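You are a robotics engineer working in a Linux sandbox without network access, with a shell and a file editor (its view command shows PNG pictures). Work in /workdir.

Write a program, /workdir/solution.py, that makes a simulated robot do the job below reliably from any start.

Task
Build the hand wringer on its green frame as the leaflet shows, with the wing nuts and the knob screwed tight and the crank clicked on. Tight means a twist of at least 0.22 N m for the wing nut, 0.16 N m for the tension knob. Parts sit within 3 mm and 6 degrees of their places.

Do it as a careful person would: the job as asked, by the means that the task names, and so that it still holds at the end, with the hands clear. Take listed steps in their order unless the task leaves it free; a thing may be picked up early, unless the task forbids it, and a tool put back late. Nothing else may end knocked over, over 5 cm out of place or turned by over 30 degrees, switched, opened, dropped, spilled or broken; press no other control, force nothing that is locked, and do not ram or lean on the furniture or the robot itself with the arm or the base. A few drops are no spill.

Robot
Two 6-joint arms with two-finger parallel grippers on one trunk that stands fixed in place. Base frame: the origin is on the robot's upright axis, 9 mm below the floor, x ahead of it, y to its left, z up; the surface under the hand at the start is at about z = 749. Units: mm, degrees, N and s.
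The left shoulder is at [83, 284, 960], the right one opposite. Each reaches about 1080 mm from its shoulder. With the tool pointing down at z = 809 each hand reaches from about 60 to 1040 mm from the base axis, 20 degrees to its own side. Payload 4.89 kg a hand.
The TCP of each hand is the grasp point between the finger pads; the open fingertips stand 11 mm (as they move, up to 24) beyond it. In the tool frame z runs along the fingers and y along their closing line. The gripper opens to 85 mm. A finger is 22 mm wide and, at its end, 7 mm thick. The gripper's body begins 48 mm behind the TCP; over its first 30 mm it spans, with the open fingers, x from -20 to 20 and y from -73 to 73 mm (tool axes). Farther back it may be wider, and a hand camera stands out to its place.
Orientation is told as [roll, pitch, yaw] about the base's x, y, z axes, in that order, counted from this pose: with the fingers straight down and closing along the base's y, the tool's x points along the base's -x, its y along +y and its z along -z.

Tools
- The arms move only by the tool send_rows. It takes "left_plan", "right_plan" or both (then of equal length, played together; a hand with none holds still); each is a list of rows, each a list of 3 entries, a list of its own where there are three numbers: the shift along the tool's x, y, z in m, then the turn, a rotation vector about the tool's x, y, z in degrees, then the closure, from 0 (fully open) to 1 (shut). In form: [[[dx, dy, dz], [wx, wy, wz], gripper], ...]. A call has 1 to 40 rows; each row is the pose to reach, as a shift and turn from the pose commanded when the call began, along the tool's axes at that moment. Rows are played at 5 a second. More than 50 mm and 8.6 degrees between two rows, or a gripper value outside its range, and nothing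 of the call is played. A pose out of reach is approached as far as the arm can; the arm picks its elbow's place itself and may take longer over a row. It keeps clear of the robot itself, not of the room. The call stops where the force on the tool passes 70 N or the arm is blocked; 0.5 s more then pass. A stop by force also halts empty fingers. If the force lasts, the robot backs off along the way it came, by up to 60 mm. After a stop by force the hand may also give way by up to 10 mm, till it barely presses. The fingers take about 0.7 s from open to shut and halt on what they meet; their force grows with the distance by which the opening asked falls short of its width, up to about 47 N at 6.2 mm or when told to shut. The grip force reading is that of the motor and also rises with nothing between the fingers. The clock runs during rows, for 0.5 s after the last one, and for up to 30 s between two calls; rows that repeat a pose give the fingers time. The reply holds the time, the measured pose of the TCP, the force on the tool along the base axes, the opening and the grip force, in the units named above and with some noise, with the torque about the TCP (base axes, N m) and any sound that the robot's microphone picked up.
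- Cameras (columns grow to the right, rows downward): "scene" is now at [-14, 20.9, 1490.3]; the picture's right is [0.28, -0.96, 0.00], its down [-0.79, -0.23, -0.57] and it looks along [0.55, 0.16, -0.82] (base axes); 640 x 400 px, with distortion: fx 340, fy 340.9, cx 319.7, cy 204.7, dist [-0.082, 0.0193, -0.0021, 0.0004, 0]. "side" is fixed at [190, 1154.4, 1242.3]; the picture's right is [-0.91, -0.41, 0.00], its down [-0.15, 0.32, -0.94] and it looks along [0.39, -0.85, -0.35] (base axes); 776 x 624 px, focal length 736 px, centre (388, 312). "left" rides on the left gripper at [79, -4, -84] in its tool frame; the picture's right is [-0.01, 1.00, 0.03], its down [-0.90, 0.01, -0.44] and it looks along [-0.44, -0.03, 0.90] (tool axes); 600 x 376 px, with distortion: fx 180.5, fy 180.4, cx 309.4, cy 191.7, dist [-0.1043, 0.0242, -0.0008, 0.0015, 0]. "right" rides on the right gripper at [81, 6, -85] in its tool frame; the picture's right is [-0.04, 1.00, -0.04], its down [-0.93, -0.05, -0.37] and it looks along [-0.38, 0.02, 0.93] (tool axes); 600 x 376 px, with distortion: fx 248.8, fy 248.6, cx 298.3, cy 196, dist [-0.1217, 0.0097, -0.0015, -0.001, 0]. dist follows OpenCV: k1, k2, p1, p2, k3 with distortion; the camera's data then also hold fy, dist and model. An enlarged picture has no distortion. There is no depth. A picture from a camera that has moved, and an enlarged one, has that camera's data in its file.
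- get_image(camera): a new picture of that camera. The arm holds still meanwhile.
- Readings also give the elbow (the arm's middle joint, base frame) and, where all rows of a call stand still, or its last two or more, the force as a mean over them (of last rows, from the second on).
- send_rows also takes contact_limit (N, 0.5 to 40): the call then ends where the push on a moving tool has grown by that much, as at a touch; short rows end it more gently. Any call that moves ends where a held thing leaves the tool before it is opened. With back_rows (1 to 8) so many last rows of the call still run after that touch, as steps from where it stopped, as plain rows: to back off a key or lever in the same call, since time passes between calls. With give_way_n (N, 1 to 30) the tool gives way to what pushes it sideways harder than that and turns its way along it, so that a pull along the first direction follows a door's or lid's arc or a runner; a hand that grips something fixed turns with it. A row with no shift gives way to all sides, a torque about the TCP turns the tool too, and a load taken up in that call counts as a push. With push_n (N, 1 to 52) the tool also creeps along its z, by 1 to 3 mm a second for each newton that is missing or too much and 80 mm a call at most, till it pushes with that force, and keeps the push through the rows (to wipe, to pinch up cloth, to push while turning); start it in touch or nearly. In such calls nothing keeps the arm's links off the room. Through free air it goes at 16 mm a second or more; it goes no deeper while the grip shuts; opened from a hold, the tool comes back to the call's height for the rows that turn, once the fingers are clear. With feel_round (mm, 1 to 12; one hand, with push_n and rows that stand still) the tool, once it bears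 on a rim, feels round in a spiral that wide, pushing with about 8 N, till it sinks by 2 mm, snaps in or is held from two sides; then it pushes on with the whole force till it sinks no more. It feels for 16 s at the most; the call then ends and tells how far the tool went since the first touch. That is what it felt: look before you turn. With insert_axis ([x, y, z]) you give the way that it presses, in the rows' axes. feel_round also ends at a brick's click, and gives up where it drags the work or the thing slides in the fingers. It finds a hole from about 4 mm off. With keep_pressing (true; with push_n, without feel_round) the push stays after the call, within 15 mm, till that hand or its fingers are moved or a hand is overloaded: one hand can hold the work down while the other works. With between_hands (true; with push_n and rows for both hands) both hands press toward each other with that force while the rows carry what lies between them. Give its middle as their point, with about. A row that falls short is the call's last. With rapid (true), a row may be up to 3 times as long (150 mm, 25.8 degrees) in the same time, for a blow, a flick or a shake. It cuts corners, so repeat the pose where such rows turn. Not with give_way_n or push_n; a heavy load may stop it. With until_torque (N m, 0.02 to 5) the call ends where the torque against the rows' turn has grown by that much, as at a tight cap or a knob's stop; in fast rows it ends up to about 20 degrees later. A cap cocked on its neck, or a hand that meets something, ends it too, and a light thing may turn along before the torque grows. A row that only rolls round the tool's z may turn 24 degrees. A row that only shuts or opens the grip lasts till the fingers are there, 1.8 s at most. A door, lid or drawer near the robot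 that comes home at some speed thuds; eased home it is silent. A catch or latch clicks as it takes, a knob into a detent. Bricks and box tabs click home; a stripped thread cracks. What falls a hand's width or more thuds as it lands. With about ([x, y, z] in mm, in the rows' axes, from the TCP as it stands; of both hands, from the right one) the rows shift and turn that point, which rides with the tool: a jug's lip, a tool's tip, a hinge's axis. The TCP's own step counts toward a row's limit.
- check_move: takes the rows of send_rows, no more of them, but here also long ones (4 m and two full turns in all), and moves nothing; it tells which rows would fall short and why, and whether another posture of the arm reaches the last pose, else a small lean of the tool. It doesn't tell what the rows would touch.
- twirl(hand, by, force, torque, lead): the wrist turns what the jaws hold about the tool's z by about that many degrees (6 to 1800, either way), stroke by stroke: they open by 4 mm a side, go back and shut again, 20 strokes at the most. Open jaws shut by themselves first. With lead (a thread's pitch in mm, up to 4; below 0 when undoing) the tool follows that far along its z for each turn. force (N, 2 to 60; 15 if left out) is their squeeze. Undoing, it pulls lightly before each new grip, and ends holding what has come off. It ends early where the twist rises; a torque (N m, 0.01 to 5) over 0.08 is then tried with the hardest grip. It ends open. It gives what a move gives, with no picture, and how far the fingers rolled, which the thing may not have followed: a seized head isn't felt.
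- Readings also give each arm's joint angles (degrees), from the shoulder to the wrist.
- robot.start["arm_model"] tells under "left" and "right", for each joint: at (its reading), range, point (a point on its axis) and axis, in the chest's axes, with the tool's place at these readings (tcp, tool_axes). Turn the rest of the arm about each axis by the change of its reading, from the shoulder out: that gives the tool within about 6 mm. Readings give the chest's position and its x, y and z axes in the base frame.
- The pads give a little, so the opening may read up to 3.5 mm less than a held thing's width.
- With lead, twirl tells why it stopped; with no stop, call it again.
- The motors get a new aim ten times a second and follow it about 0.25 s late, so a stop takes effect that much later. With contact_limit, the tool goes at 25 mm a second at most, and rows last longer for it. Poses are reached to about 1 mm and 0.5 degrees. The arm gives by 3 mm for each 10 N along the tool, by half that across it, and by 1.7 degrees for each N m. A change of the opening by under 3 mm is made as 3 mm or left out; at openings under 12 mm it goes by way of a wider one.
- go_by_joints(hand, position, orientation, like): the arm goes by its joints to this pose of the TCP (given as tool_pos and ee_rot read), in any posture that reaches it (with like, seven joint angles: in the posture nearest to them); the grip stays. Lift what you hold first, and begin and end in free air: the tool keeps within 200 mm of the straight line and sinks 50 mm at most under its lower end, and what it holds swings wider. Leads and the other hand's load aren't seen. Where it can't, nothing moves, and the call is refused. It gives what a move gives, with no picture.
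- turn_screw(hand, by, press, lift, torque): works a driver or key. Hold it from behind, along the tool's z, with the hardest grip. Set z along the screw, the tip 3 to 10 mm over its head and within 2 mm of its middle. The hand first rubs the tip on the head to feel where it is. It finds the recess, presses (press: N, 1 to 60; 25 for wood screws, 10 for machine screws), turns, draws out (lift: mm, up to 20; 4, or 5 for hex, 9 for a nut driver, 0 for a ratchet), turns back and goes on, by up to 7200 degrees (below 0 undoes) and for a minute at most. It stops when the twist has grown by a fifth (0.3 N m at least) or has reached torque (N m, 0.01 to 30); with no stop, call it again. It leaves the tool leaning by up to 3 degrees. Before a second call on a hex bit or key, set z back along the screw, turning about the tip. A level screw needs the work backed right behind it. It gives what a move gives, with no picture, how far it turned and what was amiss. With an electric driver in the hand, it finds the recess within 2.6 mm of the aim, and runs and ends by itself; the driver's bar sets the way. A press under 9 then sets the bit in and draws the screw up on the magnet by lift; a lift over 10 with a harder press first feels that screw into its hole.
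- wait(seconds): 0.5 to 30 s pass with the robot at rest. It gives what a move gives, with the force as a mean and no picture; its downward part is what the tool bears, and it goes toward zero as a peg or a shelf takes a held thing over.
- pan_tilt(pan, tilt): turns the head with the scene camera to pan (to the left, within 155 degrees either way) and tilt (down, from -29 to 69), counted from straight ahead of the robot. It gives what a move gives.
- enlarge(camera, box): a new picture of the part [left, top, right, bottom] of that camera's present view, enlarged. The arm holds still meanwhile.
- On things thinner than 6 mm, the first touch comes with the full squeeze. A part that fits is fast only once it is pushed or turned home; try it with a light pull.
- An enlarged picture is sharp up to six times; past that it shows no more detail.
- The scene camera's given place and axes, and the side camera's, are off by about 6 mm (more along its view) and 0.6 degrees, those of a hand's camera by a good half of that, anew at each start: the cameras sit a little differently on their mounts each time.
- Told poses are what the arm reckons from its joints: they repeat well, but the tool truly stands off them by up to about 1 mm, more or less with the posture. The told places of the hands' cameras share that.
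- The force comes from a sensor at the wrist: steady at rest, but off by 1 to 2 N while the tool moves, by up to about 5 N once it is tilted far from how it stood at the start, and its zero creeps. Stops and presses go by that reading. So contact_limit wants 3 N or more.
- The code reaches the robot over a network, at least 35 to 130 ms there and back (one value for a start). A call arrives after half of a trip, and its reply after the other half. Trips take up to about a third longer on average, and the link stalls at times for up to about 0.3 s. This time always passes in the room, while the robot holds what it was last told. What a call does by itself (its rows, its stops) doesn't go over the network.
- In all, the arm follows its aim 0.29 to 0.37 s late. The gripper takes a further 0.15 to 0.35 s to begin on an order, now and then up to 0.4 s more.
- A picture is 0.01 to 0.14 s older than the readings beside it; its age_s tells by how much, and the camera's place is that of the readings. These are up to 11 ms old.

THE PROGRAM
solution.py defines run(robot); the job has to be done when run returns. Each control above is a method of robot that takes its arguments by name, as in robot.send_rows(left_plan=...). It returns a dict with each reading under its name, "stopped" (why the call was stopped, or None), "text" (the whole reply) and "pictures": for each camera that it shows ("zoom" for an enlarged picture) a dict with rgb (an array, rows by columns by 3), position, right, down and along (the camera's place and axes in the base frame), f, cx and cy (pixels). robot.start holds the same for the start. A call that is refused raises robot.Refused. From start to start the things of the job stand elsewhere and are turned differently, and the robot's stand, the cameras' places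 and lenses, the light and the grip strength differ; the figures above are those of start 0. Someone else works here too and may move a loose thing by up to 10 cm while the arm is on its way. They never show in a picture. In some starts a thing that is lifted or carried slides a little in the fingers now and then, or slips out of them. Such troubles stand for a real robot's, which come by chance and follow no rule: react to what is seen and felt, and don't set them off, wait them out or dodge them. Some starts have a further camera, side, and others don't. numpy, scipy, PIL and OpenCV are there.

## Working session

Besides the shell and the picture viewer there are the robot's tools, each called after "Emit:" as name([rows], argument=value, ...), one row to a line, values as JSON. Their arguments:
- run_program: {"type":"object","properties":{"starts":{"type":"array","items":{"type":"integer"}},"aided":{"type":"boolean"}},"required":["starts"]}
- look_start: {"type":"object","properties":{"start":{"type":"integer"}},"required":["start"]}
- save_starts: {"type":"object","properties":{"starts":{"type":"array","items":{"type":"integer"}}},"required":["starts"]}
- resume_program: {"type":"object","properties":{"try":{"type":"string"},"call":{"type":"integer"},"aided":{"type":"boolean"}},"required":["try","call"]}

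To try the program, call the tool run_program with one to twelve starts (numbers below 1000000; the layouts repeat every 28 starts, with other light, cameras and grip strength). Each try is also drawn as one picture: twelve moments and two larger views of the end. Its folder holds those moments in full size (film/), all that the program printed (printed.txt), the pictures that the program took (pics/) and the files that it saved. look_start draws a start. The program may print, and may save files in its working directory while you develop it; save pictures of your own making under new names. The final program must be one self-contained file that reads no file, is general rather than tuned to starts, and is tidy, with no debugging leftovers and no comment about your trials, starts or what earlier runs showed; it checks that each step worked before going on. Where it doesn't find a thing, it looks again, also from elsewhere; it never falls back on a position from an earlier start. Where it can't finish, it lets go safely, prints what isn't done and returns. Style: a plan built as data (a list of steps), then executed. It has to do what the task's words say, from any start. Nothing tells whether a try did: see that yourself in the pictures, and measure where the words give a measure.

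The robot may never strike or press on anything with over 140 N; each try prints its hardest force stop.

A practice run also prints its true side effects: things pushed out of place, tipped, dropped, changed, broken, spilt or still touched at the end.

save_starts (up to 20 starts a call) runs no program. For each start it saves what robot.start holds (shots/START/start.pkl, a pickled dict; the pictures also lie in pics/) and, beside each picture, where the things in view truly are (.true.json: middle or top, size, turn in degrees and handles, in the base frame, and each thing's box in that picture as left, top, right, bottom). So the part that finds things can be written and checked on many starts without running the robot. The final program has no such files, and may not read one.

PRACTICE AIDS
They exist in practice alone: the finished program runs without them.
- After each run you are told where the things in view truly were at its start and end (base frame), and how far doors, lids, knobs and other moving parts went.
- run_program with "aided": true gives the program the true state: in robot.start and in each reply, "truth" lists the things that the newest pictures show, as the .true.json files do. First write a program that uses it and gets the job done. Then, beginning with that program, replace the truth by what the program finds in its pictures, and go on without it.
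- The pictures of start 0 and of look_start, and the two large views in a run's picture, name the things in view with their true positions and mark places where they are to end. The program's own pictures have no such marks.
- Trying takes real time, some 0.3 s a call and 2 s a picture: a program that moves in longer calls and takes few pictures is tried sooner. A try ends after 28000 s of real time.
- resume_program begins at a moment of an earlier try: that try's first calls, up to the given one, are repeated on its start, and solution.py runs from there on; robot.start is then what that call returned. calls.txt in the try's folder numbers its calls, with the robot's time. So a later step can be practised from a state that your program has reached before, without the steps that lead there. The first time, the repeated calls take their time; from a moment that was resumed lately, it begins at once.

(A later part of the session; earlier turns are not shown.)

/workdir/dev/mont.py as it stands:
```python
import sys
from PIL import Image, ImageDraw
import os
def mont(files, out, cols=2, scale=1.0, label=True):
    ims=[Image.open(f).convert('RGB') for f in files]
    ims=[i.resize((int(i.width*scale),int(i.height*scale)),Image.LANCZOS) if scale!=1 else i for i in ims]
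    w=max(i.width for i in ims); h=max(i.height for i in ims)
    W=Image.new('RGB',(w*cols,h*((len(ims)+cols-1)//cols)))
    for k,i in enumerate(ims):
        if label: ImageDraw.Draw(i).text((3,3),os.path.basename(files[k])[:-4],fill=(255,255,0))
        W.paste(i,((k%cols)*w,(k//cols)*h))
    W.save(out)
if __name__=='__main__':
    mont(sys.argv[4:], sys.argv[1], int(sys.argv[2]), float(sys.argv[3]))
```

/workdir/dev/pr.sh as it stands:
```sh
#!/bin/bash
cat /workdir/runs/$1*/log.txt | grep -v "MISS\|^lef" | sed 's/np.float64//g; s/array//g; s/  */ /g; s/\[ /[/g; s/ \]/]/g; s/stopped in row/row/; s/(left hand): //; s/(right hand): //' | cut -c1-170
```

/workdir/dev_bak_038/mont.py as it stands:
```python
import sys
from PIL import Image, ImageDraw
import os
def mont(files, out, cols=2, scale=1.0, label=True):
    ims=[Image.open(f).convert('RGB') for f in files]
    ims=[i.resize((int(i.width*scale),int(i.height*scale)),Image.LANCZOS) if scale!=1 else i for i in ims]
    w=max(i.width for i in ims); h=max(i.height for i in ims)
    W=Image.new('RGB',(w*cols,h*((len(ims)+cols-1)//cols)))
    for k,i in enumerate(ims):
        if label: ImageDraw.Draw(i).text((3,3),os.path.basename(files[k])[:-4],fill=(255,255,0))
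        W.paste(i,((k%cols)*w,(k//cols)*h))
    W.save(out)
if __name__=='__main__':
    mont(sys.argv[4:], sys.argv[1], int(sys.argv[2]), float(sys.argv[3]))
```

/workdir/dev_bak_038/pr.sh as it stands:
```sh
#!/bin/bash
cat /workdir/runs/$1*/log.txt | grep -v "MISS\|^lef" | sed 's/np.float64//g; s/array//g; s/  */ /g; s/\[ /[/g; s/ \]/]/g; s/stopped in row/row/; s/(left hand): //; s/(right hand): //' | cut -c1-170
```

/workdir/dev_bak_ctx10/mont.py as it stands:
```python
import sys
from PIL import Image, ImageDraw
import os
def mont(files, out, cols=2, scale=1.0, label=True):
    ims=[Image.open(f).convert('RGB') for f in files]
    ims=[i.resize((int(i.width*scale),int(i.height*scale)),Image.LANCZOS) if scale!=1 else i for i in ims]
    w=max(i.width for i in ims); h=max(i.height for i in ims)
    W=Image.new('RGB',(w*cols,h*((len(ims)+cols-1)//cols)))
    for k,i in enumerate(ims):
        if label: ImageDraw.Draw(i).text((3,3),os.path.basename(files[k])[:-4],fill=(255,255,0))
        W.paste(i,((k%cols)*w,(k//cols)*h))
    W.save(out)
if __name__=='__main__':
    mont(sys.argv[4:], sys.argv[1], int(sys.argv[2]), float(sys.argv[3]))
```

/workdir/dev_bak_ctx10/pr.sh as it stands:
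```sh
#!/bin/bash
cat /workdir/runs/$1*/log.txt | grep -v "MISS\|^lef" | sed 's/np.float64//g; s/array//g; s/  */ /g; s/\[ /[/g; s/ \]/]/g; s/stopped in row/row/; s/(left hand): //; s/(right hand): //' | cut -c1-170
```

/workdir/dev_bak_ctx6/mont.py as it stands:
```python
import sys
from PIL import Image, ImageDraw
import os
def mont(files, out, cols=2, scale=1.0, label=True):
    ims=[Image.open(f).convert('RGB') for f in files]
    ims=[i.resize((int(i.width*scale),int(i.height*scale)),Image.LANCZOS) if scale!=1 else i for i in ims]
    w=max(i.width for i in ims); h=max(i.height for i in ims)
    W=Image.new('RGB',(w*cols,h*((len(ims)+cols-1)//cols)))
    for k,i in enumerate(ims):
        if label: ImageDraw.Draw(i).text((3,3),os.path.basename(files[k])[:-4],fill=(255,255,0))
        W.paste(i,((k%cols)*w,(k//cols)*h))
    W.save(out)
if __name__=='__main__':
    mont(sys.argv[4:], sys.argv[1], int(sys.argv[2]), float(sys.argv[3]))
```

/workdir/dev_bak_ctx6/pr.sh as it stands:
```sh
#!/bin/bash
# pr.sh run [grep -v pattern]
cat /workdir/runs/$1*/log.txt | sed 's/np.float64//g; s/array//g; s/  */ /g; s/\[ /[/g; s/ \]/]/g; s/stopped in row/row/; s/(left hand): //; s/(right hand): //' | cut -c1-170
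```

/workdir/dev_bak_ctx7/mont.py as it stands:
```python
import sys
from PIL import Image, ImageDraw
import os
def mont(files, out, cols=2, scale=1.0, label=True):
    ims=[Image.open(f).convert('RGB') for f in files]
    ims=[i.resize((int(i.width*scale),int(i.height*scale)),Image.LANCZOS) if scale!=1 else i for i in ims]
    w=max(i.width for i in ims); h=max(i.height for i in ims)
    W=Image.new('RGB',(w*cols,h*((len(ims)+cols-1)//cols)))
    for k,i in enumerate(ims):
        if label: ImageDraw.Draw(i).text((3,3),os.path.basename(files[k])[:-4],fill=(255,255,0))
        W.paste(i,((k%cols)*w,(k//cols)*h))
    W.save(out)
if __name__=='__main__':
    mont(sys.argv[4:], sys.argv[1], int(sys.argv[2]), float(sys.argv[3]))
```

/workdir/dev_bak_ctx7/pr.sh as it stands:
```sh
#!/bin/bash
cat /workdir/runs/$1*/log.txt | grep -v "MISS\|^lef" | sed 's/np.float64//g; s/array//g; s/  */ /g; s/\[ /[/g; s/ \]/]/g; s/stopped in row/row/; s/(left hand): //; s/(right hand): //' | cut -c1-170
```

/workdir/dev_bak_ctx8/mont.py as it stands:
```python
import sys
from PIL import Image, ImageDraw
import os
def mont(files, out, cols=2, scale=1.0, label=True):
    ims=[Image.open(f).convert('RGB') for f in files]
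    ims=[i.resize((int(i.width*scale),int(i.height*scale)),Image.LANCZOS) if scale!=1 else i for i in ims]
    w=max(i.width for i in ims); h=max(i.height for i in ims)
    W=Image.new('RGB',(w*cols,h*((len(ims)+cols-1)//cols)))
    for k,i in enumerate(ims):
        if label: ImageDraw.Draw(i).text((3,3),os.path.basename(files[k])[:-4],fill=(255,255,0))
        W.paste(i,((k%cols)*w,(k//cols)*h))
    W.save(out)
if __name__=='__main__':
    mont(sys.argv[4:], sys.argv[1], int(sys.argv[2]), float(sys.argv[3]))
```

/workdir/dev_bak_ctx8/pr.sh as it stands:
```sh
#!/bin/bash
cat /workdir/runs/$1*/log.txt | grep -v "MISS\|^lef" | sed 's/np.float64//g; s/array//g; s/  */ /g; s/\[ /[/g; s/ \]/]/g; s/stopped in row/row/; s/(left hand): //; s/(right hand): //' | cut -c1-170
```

Emit:
run_program(starts=[246,250,251,252,253,254,255,261], aided=true)

```text
start 246: the program ran to its end; ended at 1685 s after 718 calls; force stops 0; side effects: none; picture: runs/040_start246/film.png
truly, at the start (base frame, mm): drip pan middle [634.0, 165.0, 760.0], turned -81.0 degrees; pale bearing block middle [637.0, -68.0, 761.0], turned 30.0 degrees; dark bearing block middle [640.0, 367.0, 766.0], turned 107.0 degrees; coil spring middle [589.0, -95.0, 763.0], turned 60.0 degrees; feed board middle [842.0, -123.0, 755.0], turned 13.0 degrees; pale bearing block middle [606.0, -350.0, 761.0], turned -27.0 degrees; dark bearing block middle [707.0, 145.0, 766.0], turned 99.0 degrees; coil spring middle [679.0, -299.0, 763.0], turned -75.0 degrees; feed board middle [858.0, -273.0, 755.0], turned 60.0 degrees; grey roller middle [856.0, 552.0, 780.0], turned 127.0 degrees; white roller middle [800.0, 610.0, 780.0], turned 127.0 degrees; pressure bar middle [803.0,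 382.0, 755.0], turned 4.0 degrees; top bridge middle [542.0, 248.0, 759.0], turned -86.0 degrees; gear guard middle [549.0, 437.0, 803.0], turned 120.0 degrees; wing nut middle [667.0, 290.0, 758.0], turned 162.0 degrees; wing nut middle [720.0, 60.0, 758.0], turned -130.0 degrees
truly, at the end (base frame, mm): drip pan middle [782.0, 195.0, 768.0], turned 95.0 degrees; pale bearing block middle [771.0, 301.0, 819.0], turned 96.0 degrees; dark bearing block middle [772.0, 301.0, 894.0], turned 95.0 degrees; coil spring middle [772.0, 301.0, 914.0], turned 95.0 degrees; feed board middle [721.0, 189.0, 835.0], turned 96.0 degrees; pale bearing block middle [791.0, 92.0, 819.0], turned -84.0 degrees; dark bearing block middle [792.0, 92.0, 894.0], turned 95.0 degrees; coil spring middle [791.0, 92.0, 914.0], turned -56.0 degrees; feed board middle [841.0, 202.0, 835.0], turned 96.0 degrees; grey roller middle [782.0, 194.0, 831.0], turned 6.0 degrees; white roller middle [781.0, 204.0, 876.0], turned 5.0 degrees; pressure bar middle [781.0, 196.0, 934.0], turned 96.0 degrees; top bridge middle [782.0, 195.0, 957.0], turned -84.0 degrees; gear guard middle [769.0, 328.0, 853.0], turned -84.0 degrees; wing nut middle [817.0, 94.0, 970.0], turned 93.0 degrees; wing nut middle [745.0, 298.0, 970.0], turned -58.0 degrees
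The wringer is built.

start 250: the program ran to its end; ended at 2218 s after 962 calls; force stops 0; side effects: none; picture: runs/040_start250/film.png
truly, at the start (base frame, mm): drip pan middle [429.0, 240.0, 744.0], turned -81.0 degrees; pale bearing block middle [351.0, -305.0, 745.0], turned -113.0 degrees; dark bearing block middle [435.0, 4.0, 750.0], turned -128.0 degrees; coil spring middle [420.0, 361.0, 747.0], turned -14.0 degrees; feed board middle [667.0, 17.0, 739.0], turned -74.0 degrees; pale bearing block middle [553.0, 54.0, 745.0], turned -132.0 degrees; dark bearing block middle [646.0, 427.0, 750.0], turned -130.0 degrees; coil spring middle [367.0, 44.0, 747.0], turned 144.0 degrees; feed board middle [603.0, -217.0, 739.0], turned 29.0 degrees; grey roller middle [542.0, 608.0, 764.0], turned 63.0 degrees; white roller middle [569.0, 684.0, 764.0], turned 63.0 degrees; pressure bar middle [499.0, 497.0, 739.0], turned 5.0 degrees; top bridge middle [345.0, 202.0, 743.0], turned -86.0 degrees; gear guard middle [497.0, 370.0, 787.0], turned 163.0 degrees; wing nut middle [485.0, 89.0, 742.0], turned 155.0 degrees; wing nut middle [375.0, -25.0, 742.0], turned 150.0 degrees
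truly, at the end (base frame, mm): drip pan middle [574.0, 227.0, 752.0], turned 91.0 degrees; pale bearing block middle [574.0, 122.0, 803.0], turned 91.0 degrees; dark bearing block middle [571.0, 332.0, 878.0], turned 91.0 degrees; coil spring middle [571.0, 331.0, 898.0], turned -12.0 degrees; feed board middle [633.0, 227.0, 819.0], turned -89.0 degrees; pale bearing block middle [570.0, 332.0, 803.0], turned -89.0 degrees; dark bearing block middle [575.0, 122.0, 878.0], turned 91.0 degrees; coil spring middle [575.0, 122.0, 898.0], turned 176.0 degrees; feed board middle [513.0, 225.0, 819.0], turned 91.0 degrees; grey roller middle [573.0, 225.0, 815.0], turned 1.0 degrees; white roller middle [573.0, 235.0, 861.0], turned 1.0 degrees; pressure bar middle [573.0, 228.0, 918.0], turned 91.0 degrees; top bridge middle [572.0, 227.0, 941.0], turned -89.0 degrees; gear guard middle [569.0, 360.0, 837.0], turned -89.0 degrees; wing nut middle [601.0, 122.0, 954.0], turned -95.0 degrees; wing nut middle [544.0, 331.0, 954.0], turned -65.0 degrees
The wringer is built.

start 251: the program ran to its end; ended at 1306 s after 488 calls; force stops 0; side effects: wj wr low1 is still touched; picture: runs/040_start251/film.png
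truly, at the start (base frame, mm): drip pan middle [479.0, 209.0, 748.0], turned -100.0 degrees; pale bearing block middle [666.0, 316.0, 748.0], turned -169.0 degrees; dark bearing block middle [531.0, 79.0, 754.0], turned 180.0 degrees; coil spring middle [365.0, 33.0, 751.0], turned 87.0 degrees; feed board middle [621.0, -133.0, 743.0], turned -18.0 degrees; pale bearing block middle [424.0, -14.0, 748.0], turned 6.0 degrees; dark bearing block middle [684.0, 47.0, 754.0], turned -170.0 degrees; coil spring middle [505.0, 379.0, 751.0], turned -102.0 degrees; feed board middle [552.0, -268.0, 743.0], turned -30.0 degrees; grey roller middle [617.0, 561.0, 768.0], turned 114.0 degrees; white roller middle [576.0, 630.0, 768.0], turned 114.0 degrees; pressure bar middle [575.0, 463.0, 743.0], turned 12.0 degrees; top bridge middle [377.0, 295.0, 747.0], turned -98.0 degrees; gear guard middle [562.0, 381.0, 791.0], turned 178.0 degrees; wing nut middle [364.0, -106.0, 746.0], turned 38.0 degrees; wing nut middle [537.0, 201.0, 746.0], turned 97.0 degrees
truly, at the end (base frame, mm): drip pan middle [600.0, 194.0, 756.0], turned 89.0 degrees; pale bearing block middle [601.0, 299.0, 806.0], turned 89.0 degrees; dark bearing block middle [530.0, 61.0, 754.0], turned -132.0 degrees; coil spring middle [397.0, 5.0, 746.0], turned 45.0 degrees; feed board middle [621.0, -133.0, 743.0], turned -18.0 degrees; pale bearing block middle [303.0, 767.0, 1115.0], turned 6.0 degrees; dark bearing block middle [684.0, 47.0, 754.0], turned -170.0 degrees; coil spring middle [505.0, 379.0, 751.0], turned -102.0 degrees; feed board middle [552.0, -268.0, 743.0], turned -30.0 degrees; grey roller middle [617.0, 561.0, 768.0], turned 114.0 degrees; white roller middle [576.0, 630.0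, 768.0], turned 114.0 degrees; pressure bar middle [575.0, 463.0, 743.0], turned 12.0 degrees; top bridge middle [377.0, 295.0, 747.0], turned -98.0 degrees; gear guard middle [562.0, 381.0, 791.0], turned 178.0 degrees; wing nut middle [357.0, -109.0, 745.0], turned 54.0 degrees; wing nut middle [543.0, 207.0, 745.0], turned 87.0 degrees
SKIPPED pale bearing block
Not fitted: pale bearing block, grey roller, white roller, dark bearing block, dark bearing block, coil spring, coil spring, pressure bar, gear guard, top bridge, wing nut, wing nut, tension knob, feed board, feed board, crank.

start 252: the program ran to its end; ended at 3623 s after 1356 calls; force stops 0; side effects: wj wr nut1 on the floor; wj wr screw on the floor; picture: runs/040_start252/film.png
truly, at the start (base frame, mm): drip pan middle [509.0, 210.0, 760.0], turned -100.0 degrees; pale bearing block middle [497.0, 344.0, 761.0], turned -136.0 degrees; dark bearing block middle [507.0, 478.0, 766.0], turned 172.0 degrees; coil spring middle [351.0, 46.0, 763.0], turned -152.0 degrees; feed board middle [596.0, -159.0, 755.0], turned -10.0 degrees; pale bearing block middle [546.0, 84.0, 761.0], turned 33.0 degrees; dark bearing block middle [657.0, -34.0, 766.0], turned 129.0 degrees; coil spring middle [432.0, 54.0, 763.0], turned -59.0 degrees; feed board middle [526.0, -272.0, 755.0], turned 21.0 degrees; grey roller middle [727.0, 588.0, 780.0], turned 103.0 degrees; white roller middle [699.0, 664.0, 780.0], turned 103.0 degrees; pressure bar middle [812.0, 331.0, 755.0], turned 156.0 degrees; top bridge middle [398.0, 227.0, 759.0], turned -95.0 degrees; gear guard middle [552.0, 415.0, 803.0], turned -83.0 degrees; wing nut middle [448.0, -109.0, 758.0], turned -13.0 degrees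; wing nut middle [327.0, -303.0, 758.0], turned 42.0 degrees
truly, at the end (base frame, mm): drip pan middle [622.0, 219.0, 768.0], turned -96.0 degrees; pale bearing block middle [632.0, 323.0, 819.0], turned -97.0 degrees; dark bearing block middle [609.0, 115.0, 894.0], turned -97.0 degrees; coil spring middle [609.0, 114.0, 914.0], turned -132.0 degrees; feed board middle [681.0, 211.0, 835.0], turned -97.0 degrees; pale bearing block middle [608.0, 115.0, 819.0], turned 83.0 degrees; dark bearing block middle [633.0, 323.0, 894.0], turned 83.0 degrees; coil spring middle [632.0, 323.0, 914.0], turned -35.0 degrees; feed board middle [561.0, 226.0, 835.0], turned 83.0 degrees; grey roller middle [621.0, 217.0, 831.0], turned -7.0 degrees; white roller middle [622.0, 226.0, 876.0], turned -7.0 degrees; pressure bar middle [622.0, 218.0, 934.0], turned -97.0 degrees; top bridge middle [621.0, 219.0, 957.0], turned -96.0 degrees; gear guard middle [637.0, 350.0, 853.0], turned -96.0 degrees; wing nut middle [607.0, 326.0, 970.0], turned 108.0 degrees; wing nut middle [453.0, -181.0, 18.0], turned 38.0 degrees
SKIPPED wing nut
SKIPPED tension knob
The wringer is built.

start 253: the program ran to its end; ended at 1332 s after 478 calls; force stops 0; side effects: wj wr high1 is still touched; picture: runs/040_start253/film.png
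truly, at the start (base frame, mm): drip pan middle [634.0, 144.0, 743.0], turned -75.0 degrees; pale bearing block middle [495.0, 325.0, 743.0], turned 81.0 degrees; dark bearing block middle [671.0, -85.0, 749.0], turned 41.0 degrees; coil spring middle [869.0, 153.0, 746.0], turned -150.0 degrees; feed board middle [821.0, -130.0, 738.0], turned 66.0 degrees; pale bearing block middle [675.0, -416.0, 743.0], turned -54.0 degrees; dark bearing block middle [571.0, -90.0, 749.0], turned -167.0 degrees; coil spring middle [637.0, -520.0, 746.0], turned 110.0 degrees; feed board middle [714.0, 288.0, 738.0], turned -176.0 degrees; grey roller middle [652.0, 429.0, 763.0], turned 125.0 degrees; white roller middle [598.0, 489.0, 763.0], turned 125.0 degrees; pressure bar middle [786.0, -313.0, 738.0], turned -176.0 degrees; top bridge middle [558.0, 79.0, 742.0], turned -80.0 degrees; gear guard middle [497.0, 259.0, 786.0], turned -31.0 degrees; wing nut middle [786.0, -446.0, 741.0], turned -117.0 degrees; wing nut middle [528.0, -237.0, 741.0], turned 77.0 degrees
truly, at the end (base frame, mm): drip pan middle [749.0, 58.0, 751.0], turned -83.0 degrees; pale bearing block middle [760.0, -46.0, 801.0], turned 97.0 degrees; dark bearing block middle [736.0, 162.0, 877.0], turned 96.0 degrees; coil spring middle [869.0, 153.0, 746.0], turned -150.0 degrees; feed board middle [821.0, -130.0, 738.0], turned 66.0 degrees; pale bearing block middle [736.0, 163.0, 801.0], turned -84.0 degrees; dark bearing block middle [353.0, 715.0, 1110.0], turned -30.0 degrees; coil spring middle [637.0, -520.0, 746.0], turned 110.0 degrees; feed board middle [714.0, 288.0, 738.0], turned -176.0 degrees; grey roller middle [749.0, 55.0, 814.0], turned 7.0 degrees; white roller middle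 [748.0, 65.0, 859.0], turned 7.0 degrees; pressure bar middle [786.0, -313.0, 738.0], turned -176.0 degrees; top bridge middle [558.0, 79.0, 742.0], turned -80.0 degrees; gear guard middle [497.0, 259.0, 786.0], turned -31.0 degrees; wing nut middle [786.0, -446.0, 741.0], turned -117.0 degrees; wing nut middle [528.0, -237.0, 741.0], turned 77.0 degrees
SKIPPED dark bearing block
Not fitted: dark bearing block, coil spring, coil spring, pressure bar, gear guard, top bridge, wing nut, wing nut, tension knob, feed board, feed board, crank.

start 254: the program ran to its end; ended at 910 s after 368 calls; force stops 0; side effects: none; picture: runs/040_start254/film.png
truly, at the start (base frame, mm): drip pan middle [656.0, 209.0, 753.0], turned -123.0 degrees; pale bearing block middle [620.0, 356.0, 753.0], turned -69.0 degrees; dark bearing block middle [402.0, 174.0, 759.0], turned -119.0 degrees; coil spring middle [301.0, -265.0, 756.0], turned 150.0 degrees; feed board middle [519.0, -131.0, 748.0], turned 12.0 degrees; pale bearing block middle [327.0, 7.0, 753.0], turned -143.0 degrees; dark bearing block middle [538.0, 68.0, 759.0], turned 130.0 degrees; coil spring middle [293.0, -83.0, 756.0], turned 124.0 degrees; feed board middle [489.0, -239.0, 748.0], turned 179.0 degrees; grey roller middle [611.0, 592.0, 773.0], turned 91.0 degrees; white roller middle [600.0, 672.0, 773.0], turned 91.0 degrees; pressure bar middle [582.0, 446.0, 748.0], turned -14.0 degrees; top bridge middle [311.0, 188.0, 752.0], turned -89.0 degrees; gear guard middle [486.0, 397.0, 796.0], turned -104.0 degrees; wing nut middle [422.0, -322.0, 751.0], turned 65.0 degrees; wing nut middle [440.0, 274.0, 751.0], turned -41.0 degrees
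truly, at the end (base frame, mm): drip pan middle [540.0, 216.0, 761.0], turned -92.0 degrees; pale bearing block middle [544.0, 322.0, 811.0], turned -92.0 degrees; dark bearing block middle [544.0, 321.0, 887.0], turned -92.0 degrees; coil spring middle [543.0, 321.0, 907.0], turned -167.0 degrees; feed board middle [519.0, -131.0, 748.0], turned 12.0 degrees; pale bearing block middle [536.0, 112.0, 811.0], turned -92.0 degrees; dark bearing block middle [536.0, 111.0, 887.0], turned 88.0 degrees; coil spring middle [245.0, -76.0, 751.0], turned -26.0 degrees; feed board middle [489.0, -239.0, 748.0], turned 179.0 degrees; grey roller middle [539.0, 213.0, 823.0], turned -2.0 degrees; white roller middle [540.0, 222.0, 869.0], turned -2.0 degrees; pressure bar middle [582.0, 446.0, 748.0], turned -14.0 degrees; top bridge middle [311.0, 188.0, 752.0], turned -89.0 degrees; gear guard middle [486.0, 397.0, 796.0], turned -104.0 degrees; wing nut middle [422.0, -322.0, 751.0], turned 65.0 degrees; wing nut middle [440.0, 274.0, 751.0], turned -41.0 degrees
SKIPPED coil spring
Not fitted: coil spring, pressure bar, gear guard, top bridge, wing nut, wing nut, tension knob, feed board, feed board, crank.

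start 255: the program ran to its end; ended at 1426 s after 650 calls; force stops 0; side effects: none; picture: runs/040_start255/film.png
truly, at the start (base frame, mm): drip pan middle [489.0, 112.0, 748.0], turned 98.0 degrees; pale bearing block middle [647.0, 363.0, 749.0], turned -135.0 degrees; dark bearing block middle [618.0, -83.0, 754.0], turned -19.0 degrees; coil spring middle [370.0, -363.0, 751.0], turned 18.0 degrees; feed board middle [582.0, -194.0, 743.0], turned -9.0 degrees; pale bearing block middle [336.0, -43.0, 749.0], turned -142.0 degrees; dark bearing block middle [355.0, -146.0, 754.0], turned -43.0 degrees; coil spring middle [395.0, -231.0, 751.0], turned 116.0 degrees; feed board middle [520.0, -265.0, 743.0], turned -11.0 degrees; grey roller middle [679.0, 473.0, 768.0], turned 75.0 degrees; white roller middle [682.0, 555.0, 768.0], turned 74.0 degrees; pressure bar middle [674.0, 198.0, 743.0], turned 95.0 degrees; top bridge middle [372.0, 162.0, 747.0], turned -98.0 degrees; gear guard middle [484.0, 397.0, 791.0], turned -139.0 degrees; wing nut middle [485.0, 536.0, 746.0], turned 6.0 degrees; wing nut middle [433.0, 8.0, 746.0], turned 97.0 degrees
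truly, at the end (base frame, mm): drip pan middle [582.0, 162.0, 756.0], turned 86.0 degrees; pale bearing block middle [574.0, 58.0, 807.0], turned -94.0 degrees; dark bearing block middle [574.0, 58.0, 882.0], turned -94.0 degrees; coil spring middle [575.0, 58.0, 902.0], turned 30.0 degrees; feed board middle [642.0, 159.0, 823.0], turned 86.0 degrees; pale bearing block middle [588.0, 267.0, 807.0], turned -94.0 degrees; dark bearing block middle [589.0, 267.0, 882.0], turned 86.0 degrees; coil spring middle [588.0, 268.0, 902.0], turned 158.0 degrees; feed board middle [521.0, 166.0, 823.0], turned 86.0 degrees; grey roller middle [582.0, 160.0, 819.0], turned -4.0 degrees; white roller middle [582.0, 170.0, 864.0], turned -4.0 degrees; pressure bar middle [583.0, 163.0, 922.0], turned -94.0 degrees; top bridge middle [582.0, 162.0, 945.0], turned -94.0 degrees; gear guard middle [591.0, 295.0, 841.0], turned -94.0 degrees; wing nut middle [563.0, 268.0, 958.0], turned -68.0 degrees; wing nut middle [601.0, 55.0, 958.0], turned 81.0 degrees
The wringer is built.

start 261: the program ran to its end; ended at 705 s after 259 calls; force stops 0; side effects: none; picture: runs/040_start261/film.png
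truly, at the start (base frame, mm): drip pan middle [709.0, 173.0, 756.0], turned -90.0 degrees; pale bearing block middle [564.0, 257.0, 756.0], turned -64.0 degrees; dark bearing block middle [679.0, -38.0, 762.0], turned 102.0 degrees; coil spring middle [604.0, -135.0, 759.0], turned -72.0 degrees; feed board middle [851.0, -229.0, 751.0], turned -174.0 degrees; pale bearing block middle [612.0, -42.0, 756.0], turned -64.0 degrees; dark bearing block middle [650.0, -218.0, 762.0], turned -162.0 degrees; coil spring middle [729.0, -115.0, 759.0], turned 165.0 degrees; feed board middle [855.0, 369.0, 751.0], turned -12.0 degrees; grey roller middle [729.0, 498.0, 776.0], turned 102.0 degrees; white roller middle [703.0, 574.0, 776.0], turned 102.0 degrees; pressure bar middle [897.0, -362.0, 751.0], turned 138.0 degrees; top bridge middle [580.0, 106.0, 755.0], turned -87.0 degrees; gear guard middle [582.0, 363.0, 799.0], turned -89.0 degrees; wing nut middle [732.0, -13.0, 754.0], turned -30.0 degrees; wing nut middle [682.0, -382.0, 754.0], turned 162.0 degrees
truly, at the end (base frame, mm): drip pan middle [809.0, 124.0, 764.0], turned 94.0 degrees; pale bearing block middle [815.0, 19.0, 814.0], turned -86.0 degrees; dark bearing block middle [679.0, -38.0, 762.0], turned 102.0 degrees; coil spring middle [604.0, -135.0, 759.0], turned -72.0 degrees; feed board middle [851.0, -229.0, 751.0], turned -174.0 degrees; pale bearing block middle [802.0, 228.0, 814.0], turned -86.0 degrees; dark bearing block middle [650.0, -218.0, 762.0], turned -162.0 degrees; coil spring middle [729.0, -115.0, 759.0], turned 165.0 degrees; feed board middle [879.0, 387.0, 751.0], turned -4.0 degrees; grey roller middle [870.0, 612.0, 770.0], turned -46.0 degrees; white roller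 middle [701.0, 580.0, 776.0], turned 107.0 degrees; pressure bar middle [897.0, -362.0, 751.0], turned 138.0 degrees; top bridge middle [580.0, 106.0, 755.0], turned -87.0 degrees; gear guard middle [582.0, 363.0, 799.0], turned -89.0 degrees; wing nut middle [732.0, -13.0, 754.0], turned -30.0 degrees; wing nut middle [682.0, -382.0, 754.0], turned 162.0 degrees
SKIPPED grey roller
Not fitted: grey roller, white roller, dark bearing block, dark bearing block, coil spring, coil spring, pressure bar, gear guard, top bridge, wing nut, wing nut, tension knob, feed board, feed board, crank.
```

```bash
cd /workdir/dev; grep -c DROP ../runs/040*/log.txt; for s in 251 253; do echo "=== $s"; ./pr.sh 040_start$s | awk '/^DONE/{buf=""} {buf=buf"\n"$0} END{print buf}' | grep -v "best pose\|sightings" | cut -c1-150 | uniq | head -70; done
```

```text
../runs/040_start246/log.txt:4
../runs/040_start250/log.txt:7
../runs/040_start251/log.txt:3
../runs/040_start252/log.txt:12
../runs/040_start253/log.txt:2
../runs/040_start254/log.txt:2
../runs/040_start255/log.txt:2
../runs/040_start261/log.txt:1
=== 251

DONE pale bearing block 138 351.5 394 74
draw out pale bearing block left 26.1 2.61 8 2.17 [-20. 80.]
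 locate pale bearing block left 0.97 [-0.1 0.48 0.05 -0.01 0.19 0.02]
 inspect pale bearing block 0.1 0.01 [890.47 118.21 764.4] [0.55 0.83 0.08] TRUE[-57.5 69.8 108.6]
 inspect pale bearing block 0.87 0.41 [529.68 61.03 747.99] [0. -0. -1.] TRUE[-58.7 12. 124.]
relay crank right 23.5 13.0 1.0 [414.7 316.37 749.51] [0. 0. 1.]
 locate crank right 0.89 [0.39 -0.2 -0.1 -0.01 0. 0.24]
 grip False 24.1 23.5 [0.22 -0.4 0.12 0.2 0.01 -0.23] [0.6 0.6 0.3]
 locate crank right 0.83 [0.43 -0.53 0.23 0.01 -0. 0.58]
 HEARD 172 thud, thud
 DROP 173 crank 0.0 [425.1 310.1 1010.1] [-121.75 310.8 260.51]
Fitting the pale bearing block: let drop.
 inspect crank 0.92 0.65 [376.06 -104.44 751.39] [0.26 0.28 -0.92] 
Fitting the pale bearing block: there is no room to take the pale bearing block.
 inspect pale bearing block 0.02 0.01 [807.04 179.34 748.01] [-0. -0. -1.] TRUE[31. 47.7 125.]
 inspect pale bearing block 0.88 0.38 [529.88 60.94 748.11] [0. 0. -1.] TRUE[-59.9 12.1 124.9]
Fitting the pale bearing block: there is no room to take the pale bearing block.
 inspect pale bearing block 0.86 0.36 [529.81 60.95 748.13] [0. -0. -1.] TRUE[-58.8 11.1 123.9]
Fitting the pale bearing block: there is no room to take the pale bearing block.
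 inspect pale bearing block 0.02 0.02 [806.01 171.94 746.3] [-0.11 -0.06 -0.99] TRUE[29. 55.1 126.7]
 inspect pale bearing block 0.17 0.02 [754.52 70.77 749.11] [0.08 -0.68 -0.73] TRUE[40.5 81.2 123.9]
 inspect pale bearing block 0.09 0.04 [861.05 64.27 746.1] [-0. 0. -1.] TRUE[-57. 114.7 189.9]
Fitting the pale bearing block: the left arm fell short.
relay pale bearing block left 36 13.0 6.0 [464.76 -7.43 748.21] [0. 1. 0.]
 locate pale bearing block left 0.04 [9.2 0.03 13.07 0. -2.92 0.]
Fitting the pale bearing block: the pale bearing block is not where it was.
 inspect pale bearing block 0.1 0.01 [966.24 441.17 751.] [0.19 -0.59 -0.79] TRUE[-67.2 12.8 122.]
 inspect pale bearing block 0.12 0.03 [912.93 721.24 774.13] [0.38 0.78 -0.49] TRUE[-64.9 53.8 99.9]
Fitting the pale bearing block: the left arm fell short.
relay pale bearing block left 36 13.0 4.0 [464.76 -18.93 736.51] [0. 0. 1.]
 locate pale bearing block left 0.01 [6.39 -0. 0.16 0. 9.67 -0.]
Fitting the pale bearing block: the pale bearing block is not where it was.
 inspect pale bearing block 0.13 0.08 [985.42 435.38 756.1] [-0.93 0.36 -0.02] TRUE[-85.4 17.6 116.9]
 inspect pale bearing block 0.11 0.02 [986.58 367.85 740.63] [0.32 0.87 0.39] TRUE[-51.6 23.1 132.4]
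 inspect pale bearing block 0.11 0.03 [905.6 717.58 777.17] [0.32 0.78 -0.54] TRUE[-56.6 55.4 95.8]
 inspect pale bearing block 0.19 0.12 [998.64 659.88 753.39] [-0.96 -0.13 0.23] TRUE[-44.6 81.1 119.6]
 inspect pale bearing block 0.1 0.03 [945.28 595.64 761.42] [-0. 1. -0.08] TRUE[-50.3 66.4 111.6]
 inspect pale bearing block 0.16 0.11 [993.4 190.06 747.45] [-0. 0. -1.] TRUE[-66.4 21.9 124.5]
 inspect pale bearing block 0.02 0.01 [908.04 304.39 748.13] [0. 1. -0.] TRUE[-76. 16.6 124.9]
 inspect pale bearing block 0.87 0.37 [529.7 61.03 747.98] [0. -0. -1.] TRUE[-58.7 10. 124.]
Fitting the pale bearing block: there is no room to take the pale bearing block.
 inspect pale bearing block 0.89 0.39 [530.15 61.21 748.32] [0. -0. -1.] TRUE[70.9 237.8 57.7]
Fitting the pale bearing block: there is no room to take the pale bearing block.
 inspect pale bearing block 0.89 0.36 [529.74 60.97 747.89] [0. -0. -1.] TRUE[-57.7 11. 124.1]
Fitting the pale bearing block: there is no room to take the pale bearing block.
 inspect pale bearing block 0.9 0.37 [529.82 60.91 748.02] [0. -0. -1.] TRUE[-57.8 11.1 124.]
Fitting the pale bearing block: there is no room to take the pale bearing block.
 inspect pale bearing block 0.78 0.37 [529.7 61.23 748.05] [0. 0. -1.] TRUE[-45.7 38.8 124.]
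Fitting the pale bearing block: there is no room to take the pale bearing block.
 inspect pale bearing block 0.88 0.37 [529.8 61.08 748.04] [0. -0. -1.] TRUE[-57.8 10.9 124.]
Fitting the pale bearing block: there is no room to take the pale bearing block.
SKIPPED pale bearing block
Not fitted: pale bearing block, grey roller, white roller, dark bearing block, dark bearing block, coil spring, coil spring, pressure bar, gear guard,
=== 253

DONE dark bearing block 286 759.3 780 148
draw out dark bearing block left 34.71 3.47 10 15.5 [-100. -100.]
 locate dark bearing block left 0.99 [0.16 0.64 0.04 0.02 0.25 0.01]
 inspect dark bearing block 0.16 0.28 [513.34 260.97 748.47] [0. 0. 1.] TRUE[222.7 -99. 128.5]
 inspect dark bearing block 0.22 0.11 [792.19 -8.86 746.89] [-0.6 0. -0.8] TRUE[-12.7 99.1 175.7]
 inspect dark bearing block 0.19 0.16 [664.65 -151.81 746.7] [-0.6 -0. -0.8] TRUE[40.6 -56.9 108.9]
 inspect dark bearing block 0.23 0.11 [794.3 -218.16 744.27] [-0. 1. -0.] TRUE[-60.6 377.1 132.7]
 inspect dark bearing block 0.16 0.28 [512.1 261.13 748.41] [-0. -0. 1.] TRUE[49.9 -27.1 115.6]
 inspect dark bearing block 0.3 0.14 [791.56 -7.62 751.44] [0.25 0.2 0.95] TRUE[-54.2 168.5 128.5]
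Fitting the dark bearing block: no dark bearing block is in sight.
 inspect dark bearing block 0.17 0.17 [665.25 -139.4 744.02] [-0. 0.81 -0.59] TRUE[35.5 -71.6 112.8]
 inspect dark bearing block 0.17 0.1 [768.17 -193.35 742.3] [-0. 1. -0.] TRUE[-22.4 -58.3 119.7]
 inspect dark bearing block 0.18 0.24 [511.76 265. 742.96] [0. 1. -0.] TRUE[20.9 42.2 121.]
 inspect dark bearing block 0.3 0.15 [792. -4.1 759.09] [0.2 0.21 0.96] TRUE[-54.7 165.2 120.5]
Fitting the dark bearing block: no dark bearing block is in sight.
SKIPPED dark bearing block
Not fitted: dark bearing block, coil spring, coil spring, pressure bar, gear guard, top bridge, wing nut, wing nut, tension knob, feed board, feed boa
```

```bash
cd /workdir/dev; ls ../runs/040_start251/d1[3-5]* ../runs/040_start253/d2[89]*; ls ../runs/040_start251/pics | sed -n 50,75p; sed -n 139,152p ../runs/040_start251/calls.txt | cut -c1-150
```

```text
../runs/040_start251/d130_locate_pale_bearing_block.jpg
../runs/040_start251/d133_held_pale_bearing_block.jpg
../runs/040_start251/d138_seated_pale_bearing_block.jpg
../runs/040_start251/d140_locate_pale_bearing_block.jpg
../runs/040_start251/d156_inspect_pale_bearing_block.jpg
../runs/040_start253/d281_held_dark_bearing_block.jpg
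../runs/040_start253/d286_seated_dark_bearing_block.jpg
../runs/040_start253/d288_locate_dark_bearing_block.jpg
061_zoom.png
063_zoom.json
063_zoom.png
066_zoom.json
066_zoom.png
068_zoom.json
068_zoom.png
073_left.json
073_left.png
078_left.json
078_left.png
080_left.json
080_left.png
089_zoom.json
089_zoom.png
093_zoom.json
093_zoom.png
097_zoom.json
097_zoom.png
105_zoom.json
105_zoom.png
107_zoom.json
107_zoom.png
110_zoom.json
110_zoom.png
113_zoom.json
139 359.6 s send_rows
140 359.6 s enlarge
141 360.9 s send_rows
142 363.4 s send_rows
143 364.7 s send_rows
144 368.9 s send_rows
145 370.2 s send_rows
146 372.1 s send_rows
147 374.4 s send_rows
148 374.5 s enlarge
149 377.8 s send_rows
150 377.9 s get_image
151 384.4 s send_rows
152 384.5 s enlarge
```

```bash
cd /workdir/dev; A=../runs/040_start251; B=../runs/040_start253; python3 mont.py /tmp/m.png 2 1 $A/d140*.jpg $A/pics/150_left.png $B/d288*.jpg $(ls $B/pics/{29,30}*left.png | head -1); sed -n 1,135p p2_parts.py
```

```text
# ---------------------------------------------------------------- the gripper

X, Y, Z = np.eye(3)
FULL_GAP = 85.0


def fingertip(gap):
    """How far the fingertips stand beyond the TCP at this opening."""
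    return math.sqrt(57.5 ** 2 - (37 - (FULL_GAP - gap) / 2) ** 2) - 33


def slab(half, outline):
    return np.array([(x, y, z) for y, z in outline for x in pm(half)], float)


@functools.lru_cache(None)
def gripper(gap, whole=True):
    """The gripper in the tool's axes, at an opening of whole millimetres; if whole, with its wrist and camera."""
    y, t = gap / 2, fingertip(gap)
    swing = math.asin(37 / 57.5) - math.asin((37 - (FULL_GAP - gap) / 2) / 57.5)
    ky = 30.6 + 31.5 * math.cos(swing) + 3.75 * math.sin(swing)
    kz = -83.5 + 31.5 * math.sin(swing) - 3.75 * math.cos(swing)
    finger = [box(pm(11), (y, y + 7), (t - 37.5, t)),
              slab(7.5, [(y + 7, t - 4), (y + 12.5, t - 6), (y + 13, t - 38), (y + 7, t - 38)]),
              slab(13.5, [(y + 7, t - 42), (y + 28, t - 44), (y + 31, t - 49), (ky + 6, kz), (ky, kz - 6), (ky - 6, kz)]),
              slab(19.5, [(y + 2, t - 43), (y + 8, t - 38), (y + 14, t - 44), (19, -82), (8, -77)]),
              slab(7, [(25, -90), (ky, kz - 6), (ky, kz + 6), (25, -78)])]
    body = [np.vstack([box(pm(17), pm(24), (-60,)), lathe([(39, -100), (39, -145)], sides=12)]), box(pm(17), pm(20), (-60, -50.5)),
            lathe([(41, -145), (41, -200)], sides=12), box((-55, -30), pm(25), (-130, -85)),
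            apply(shift(86, 0, -94) @ turn(y=-25), box(pm(19), pm(21), pm(17))), box((35, 80), pm(8), (-130, -98))]
    return Shape(mirrored(finger, 1) + (body if whole else body[:2]), step=5.0)


PADS = Shape(mirrored([box((9.4, 9.5), (45.3, 50.7), (-25, 10.1))], 1),      # the open pads' grey sides and far edges
             [(box(pm(9.5), (side * 42.4,), (-25, 10.1))[[0, 1, 3, 1]], -side * Y) for side in (1, -1)], step=1.5)


@dataclass(eq=False)
class Grasp:
    pose: np.ndarray      # of the tool, in the part's axes
    width: float
    cost: float = 0.0
    slack: float = 13.0   # how much wider the fingers open

    @property
    def opening(self):
        return min(FULL_GAP, self.width + self.slack)

    def narrow(self):
        return replace(self, slack=7.0)


ALL_ROUND = tuple(range(-180, 180, 15))


def pinches(points, closing, width, beyond, tilts=(0,), approach=-Z):
    """Grasps that close through one of the points and whose fingertips reach so far beyond it; the tool is
    tilted about the closing line, and either way round. Earlier points and depths are the better ones."""
    found = []
    for (i, point), (j, depth), tilt in itertools.product(enumerate(points), enumerate(beyond), tilts):
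        z = turn(*closing * tilt)[:3, :3] @ approach
        T = shift(*(point + z * (depth - fingertip(width))))
        T[:3, :3] = np.c_[np.cross(closing, z), closing, z]
        found += [Grasp(T @ turn(z=spin), width, 0.5 * i + j + abs(tilt) / 15) for spin in (0, 180)]
    return found


def along(ys, z):
    return [(0, y, z) for y in ys]


# ---------------------------------------------------------------- the wringer
# The frame's axes: x across it, y along the rollers toward the gears, z up from the table under its middle.

POST_Y, POST_TOP, SLOT_FLOOR, STUD_TOP = 105.0, 198.0, 58.0, 226.3
GREY_AXIS, WHITE_AXIS, BRIDGE_TOP, BOSS_TOP, BAR_TOP = 82.0, 127.5, 210.0, 218.0, 191.0
STUDS = ((-26.0, POST_Y), (26.0, -POST_Y))


def rim(radius, at, axis=2, side=1):
    return lathe([(radius, 0)], at, axis, 16), side * np.eye(3)[axis]


def peg(radius, bottom, top, x=0.0, y=0.0, chamfer=1.2):
    return lathe([(radius, bottom), (radius, top - chamfer), (radius - chamfer, top)], (x, y, 0), sides=16)


def frame_shape():
    post = np.vstack([box((10.5, 36), (100, 110), (SLOT_FLOOR, POST_TOP - 5)), box((13.5, 36), (101.5, 108.5), (POST_TOP,))])
    solids = mirrored([post, box((30.2, 83.8), (73.2, 99.8), (73, 80)), peg(3.5, 80, 91.3, 60, 82)], 0, 1)
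    solids += mirrored([box(pm(36), (100, 110), (8, SLOT_FLOOR)), box(pm(19.8), (88, 91), (8, 12))], 1)
    solids += mirrored([box((28, 31), pm(59.8), (8, 12)), box((32.8, 36.6), (110, 149), (50, 60)),
                        box((24, 32.8), (110, 117), (50, 59))], 0)
    solids += [box(pm(44.6), (-121.8, 150.5), (0, 8)), box(pm(36.6), (110, 149), (8, 50)),
               box(pm(36.6), (149, 152.3), (50, 60.5))]
    for x, y in STUDS:
        solids += [peg(4, POST_TOP, STUD_TOP, x, y, 1.0), peg(3.85, POST_TOP, 208.3, -x, y)]
    return Shape(solids, step=3.0)


def bearing_solids():
    horn = np.vstack([box((10.3, 18), (5.7, 11.7), (14,)), box((11.8, 18), (7.1, 11.7), (23,))])
    return [box(pm(10), pm(5.7), (0, 14))] + mirrored([box(pm(18), (5.7, 11.7), (0, 14))], 1) + mirrored([horn], 0, 1)


def roller_solids():
    return [lathe([(21, -91.5), (23, -89.5), (23, 89.5), (21, 91.5)], axis=1, sides=32),
            lathe([(9.9, -120.5), (9.9, 120.5)], axis=1), lathe([(25.8, 120.5), (25.8, 132.5)], axis=1)]


def pan_outline(inset, z):
    corner = np.array([(19.9, 79.9, z)]) + (6 - inset) * np.array([X, unit(X + Y), Y])
    return np.vstack([corner, corner[::-1] * [-1, 1, 1], corner * [-1, -1, 1], corner[::-1] * [1, -1, 1]])


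def nut_solids():
    outline = ((6, 1.8), (11.5, 1.8), (19.8, 12), (19.8, 21.3), (12.8, 21.3), (6, 10))
    return [lathe([(9, 0), (9, 11)])] + mirrored([np.array([(x, y, z) for x, z in outline for y in pm(1.8)])], 0)


def knob_solids():
    head = lathe([(10.2, 44.6), (19.1, 48.4), (19.1, 59), (17.6, 60.5)], sides=36)
    lobes = 1 + 0.04 * np.cos(6 * np.arctan2(head[:, 1:2], head[:, :1])) * [1, 1, 0]
    return [head * lobes, lathe([(4, 0), (4.9, 1), (4.9, 44.6)], sides=16)]


def leaflet_shape():
    lean = turn(y=30)
    cells = [box((0,), (y, y + 134.4), (z, z + 87))[[0, 1, 3, 2]] for y in (-201.6, -67.2, 67.2) for z in (8, 95, 182)]
    return Shape([apply(lean, box((0, 2), pm(210), (0, 297)))], [(apply(lean, cell), -lean[:3, 0]) for cell in cells], step=6.0)

ls: cannot access '../runs/040_start253/pics/29*left.png': No such file or directory
ls: cannot access '../runs/040_start253/pics/30*left.png': No such file or directory
Traceback (most recent call last):
  File "/workdir/dev/mont.py", line 14, in <module>
    mont(sys.argv[4:], sys.argv[1], int(sys.argv[2]), float(sys.argv[3]))
    ~~~~^^^^^^^^^^^^^^^^^^^^^^^^^^^^^^^^^^^^^^^^^^^^^^^^^^^^^^^^^^^^^^^^^
  File "/workdir/dev/mont.py", line 5, in mont
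    ims=[Image.open(f).convert('RGB') for f in files]
         ~~~~~~~~~~^^^
FileNotFoundError: [Errno 2] No such file or directory: '../runs/040_start251/pics/150_left.png'
```

View /tmp/m.png

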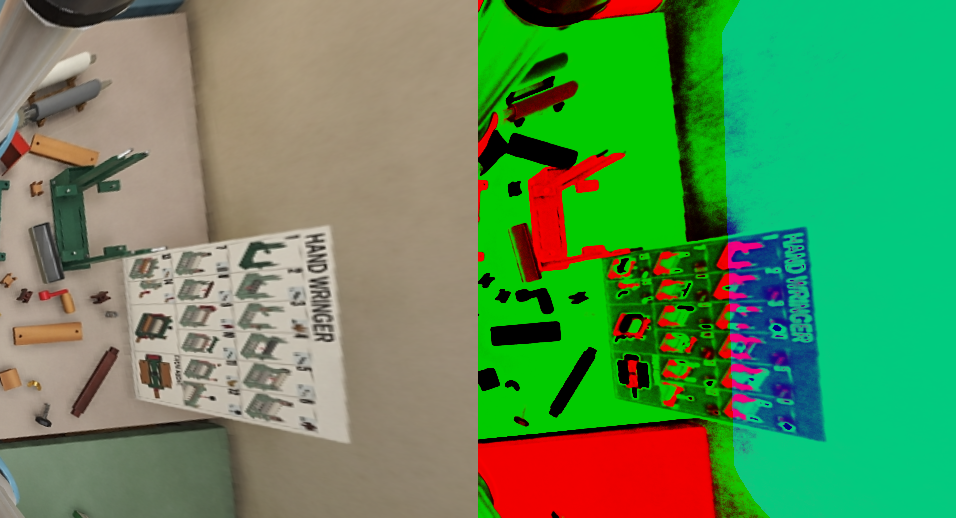

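```bash
cd /workdir/dev; A=../runs/040_start251; B=../runs/040_start253; python3 mont.py /tmp/m1.png 2 1 $A/d140*.jpg $(ls $A/pics/*left.png | awk -F/ '{n=substr($NF,1,3)+0; if(n>141) print}' | head -1) $B/d288*.jpg $(ls $B/pics/*left.png | awk -F/ '{n=substr($NF,1,3)+0; if(n>289) print}' | head -1)
```

```text
(no output)
```

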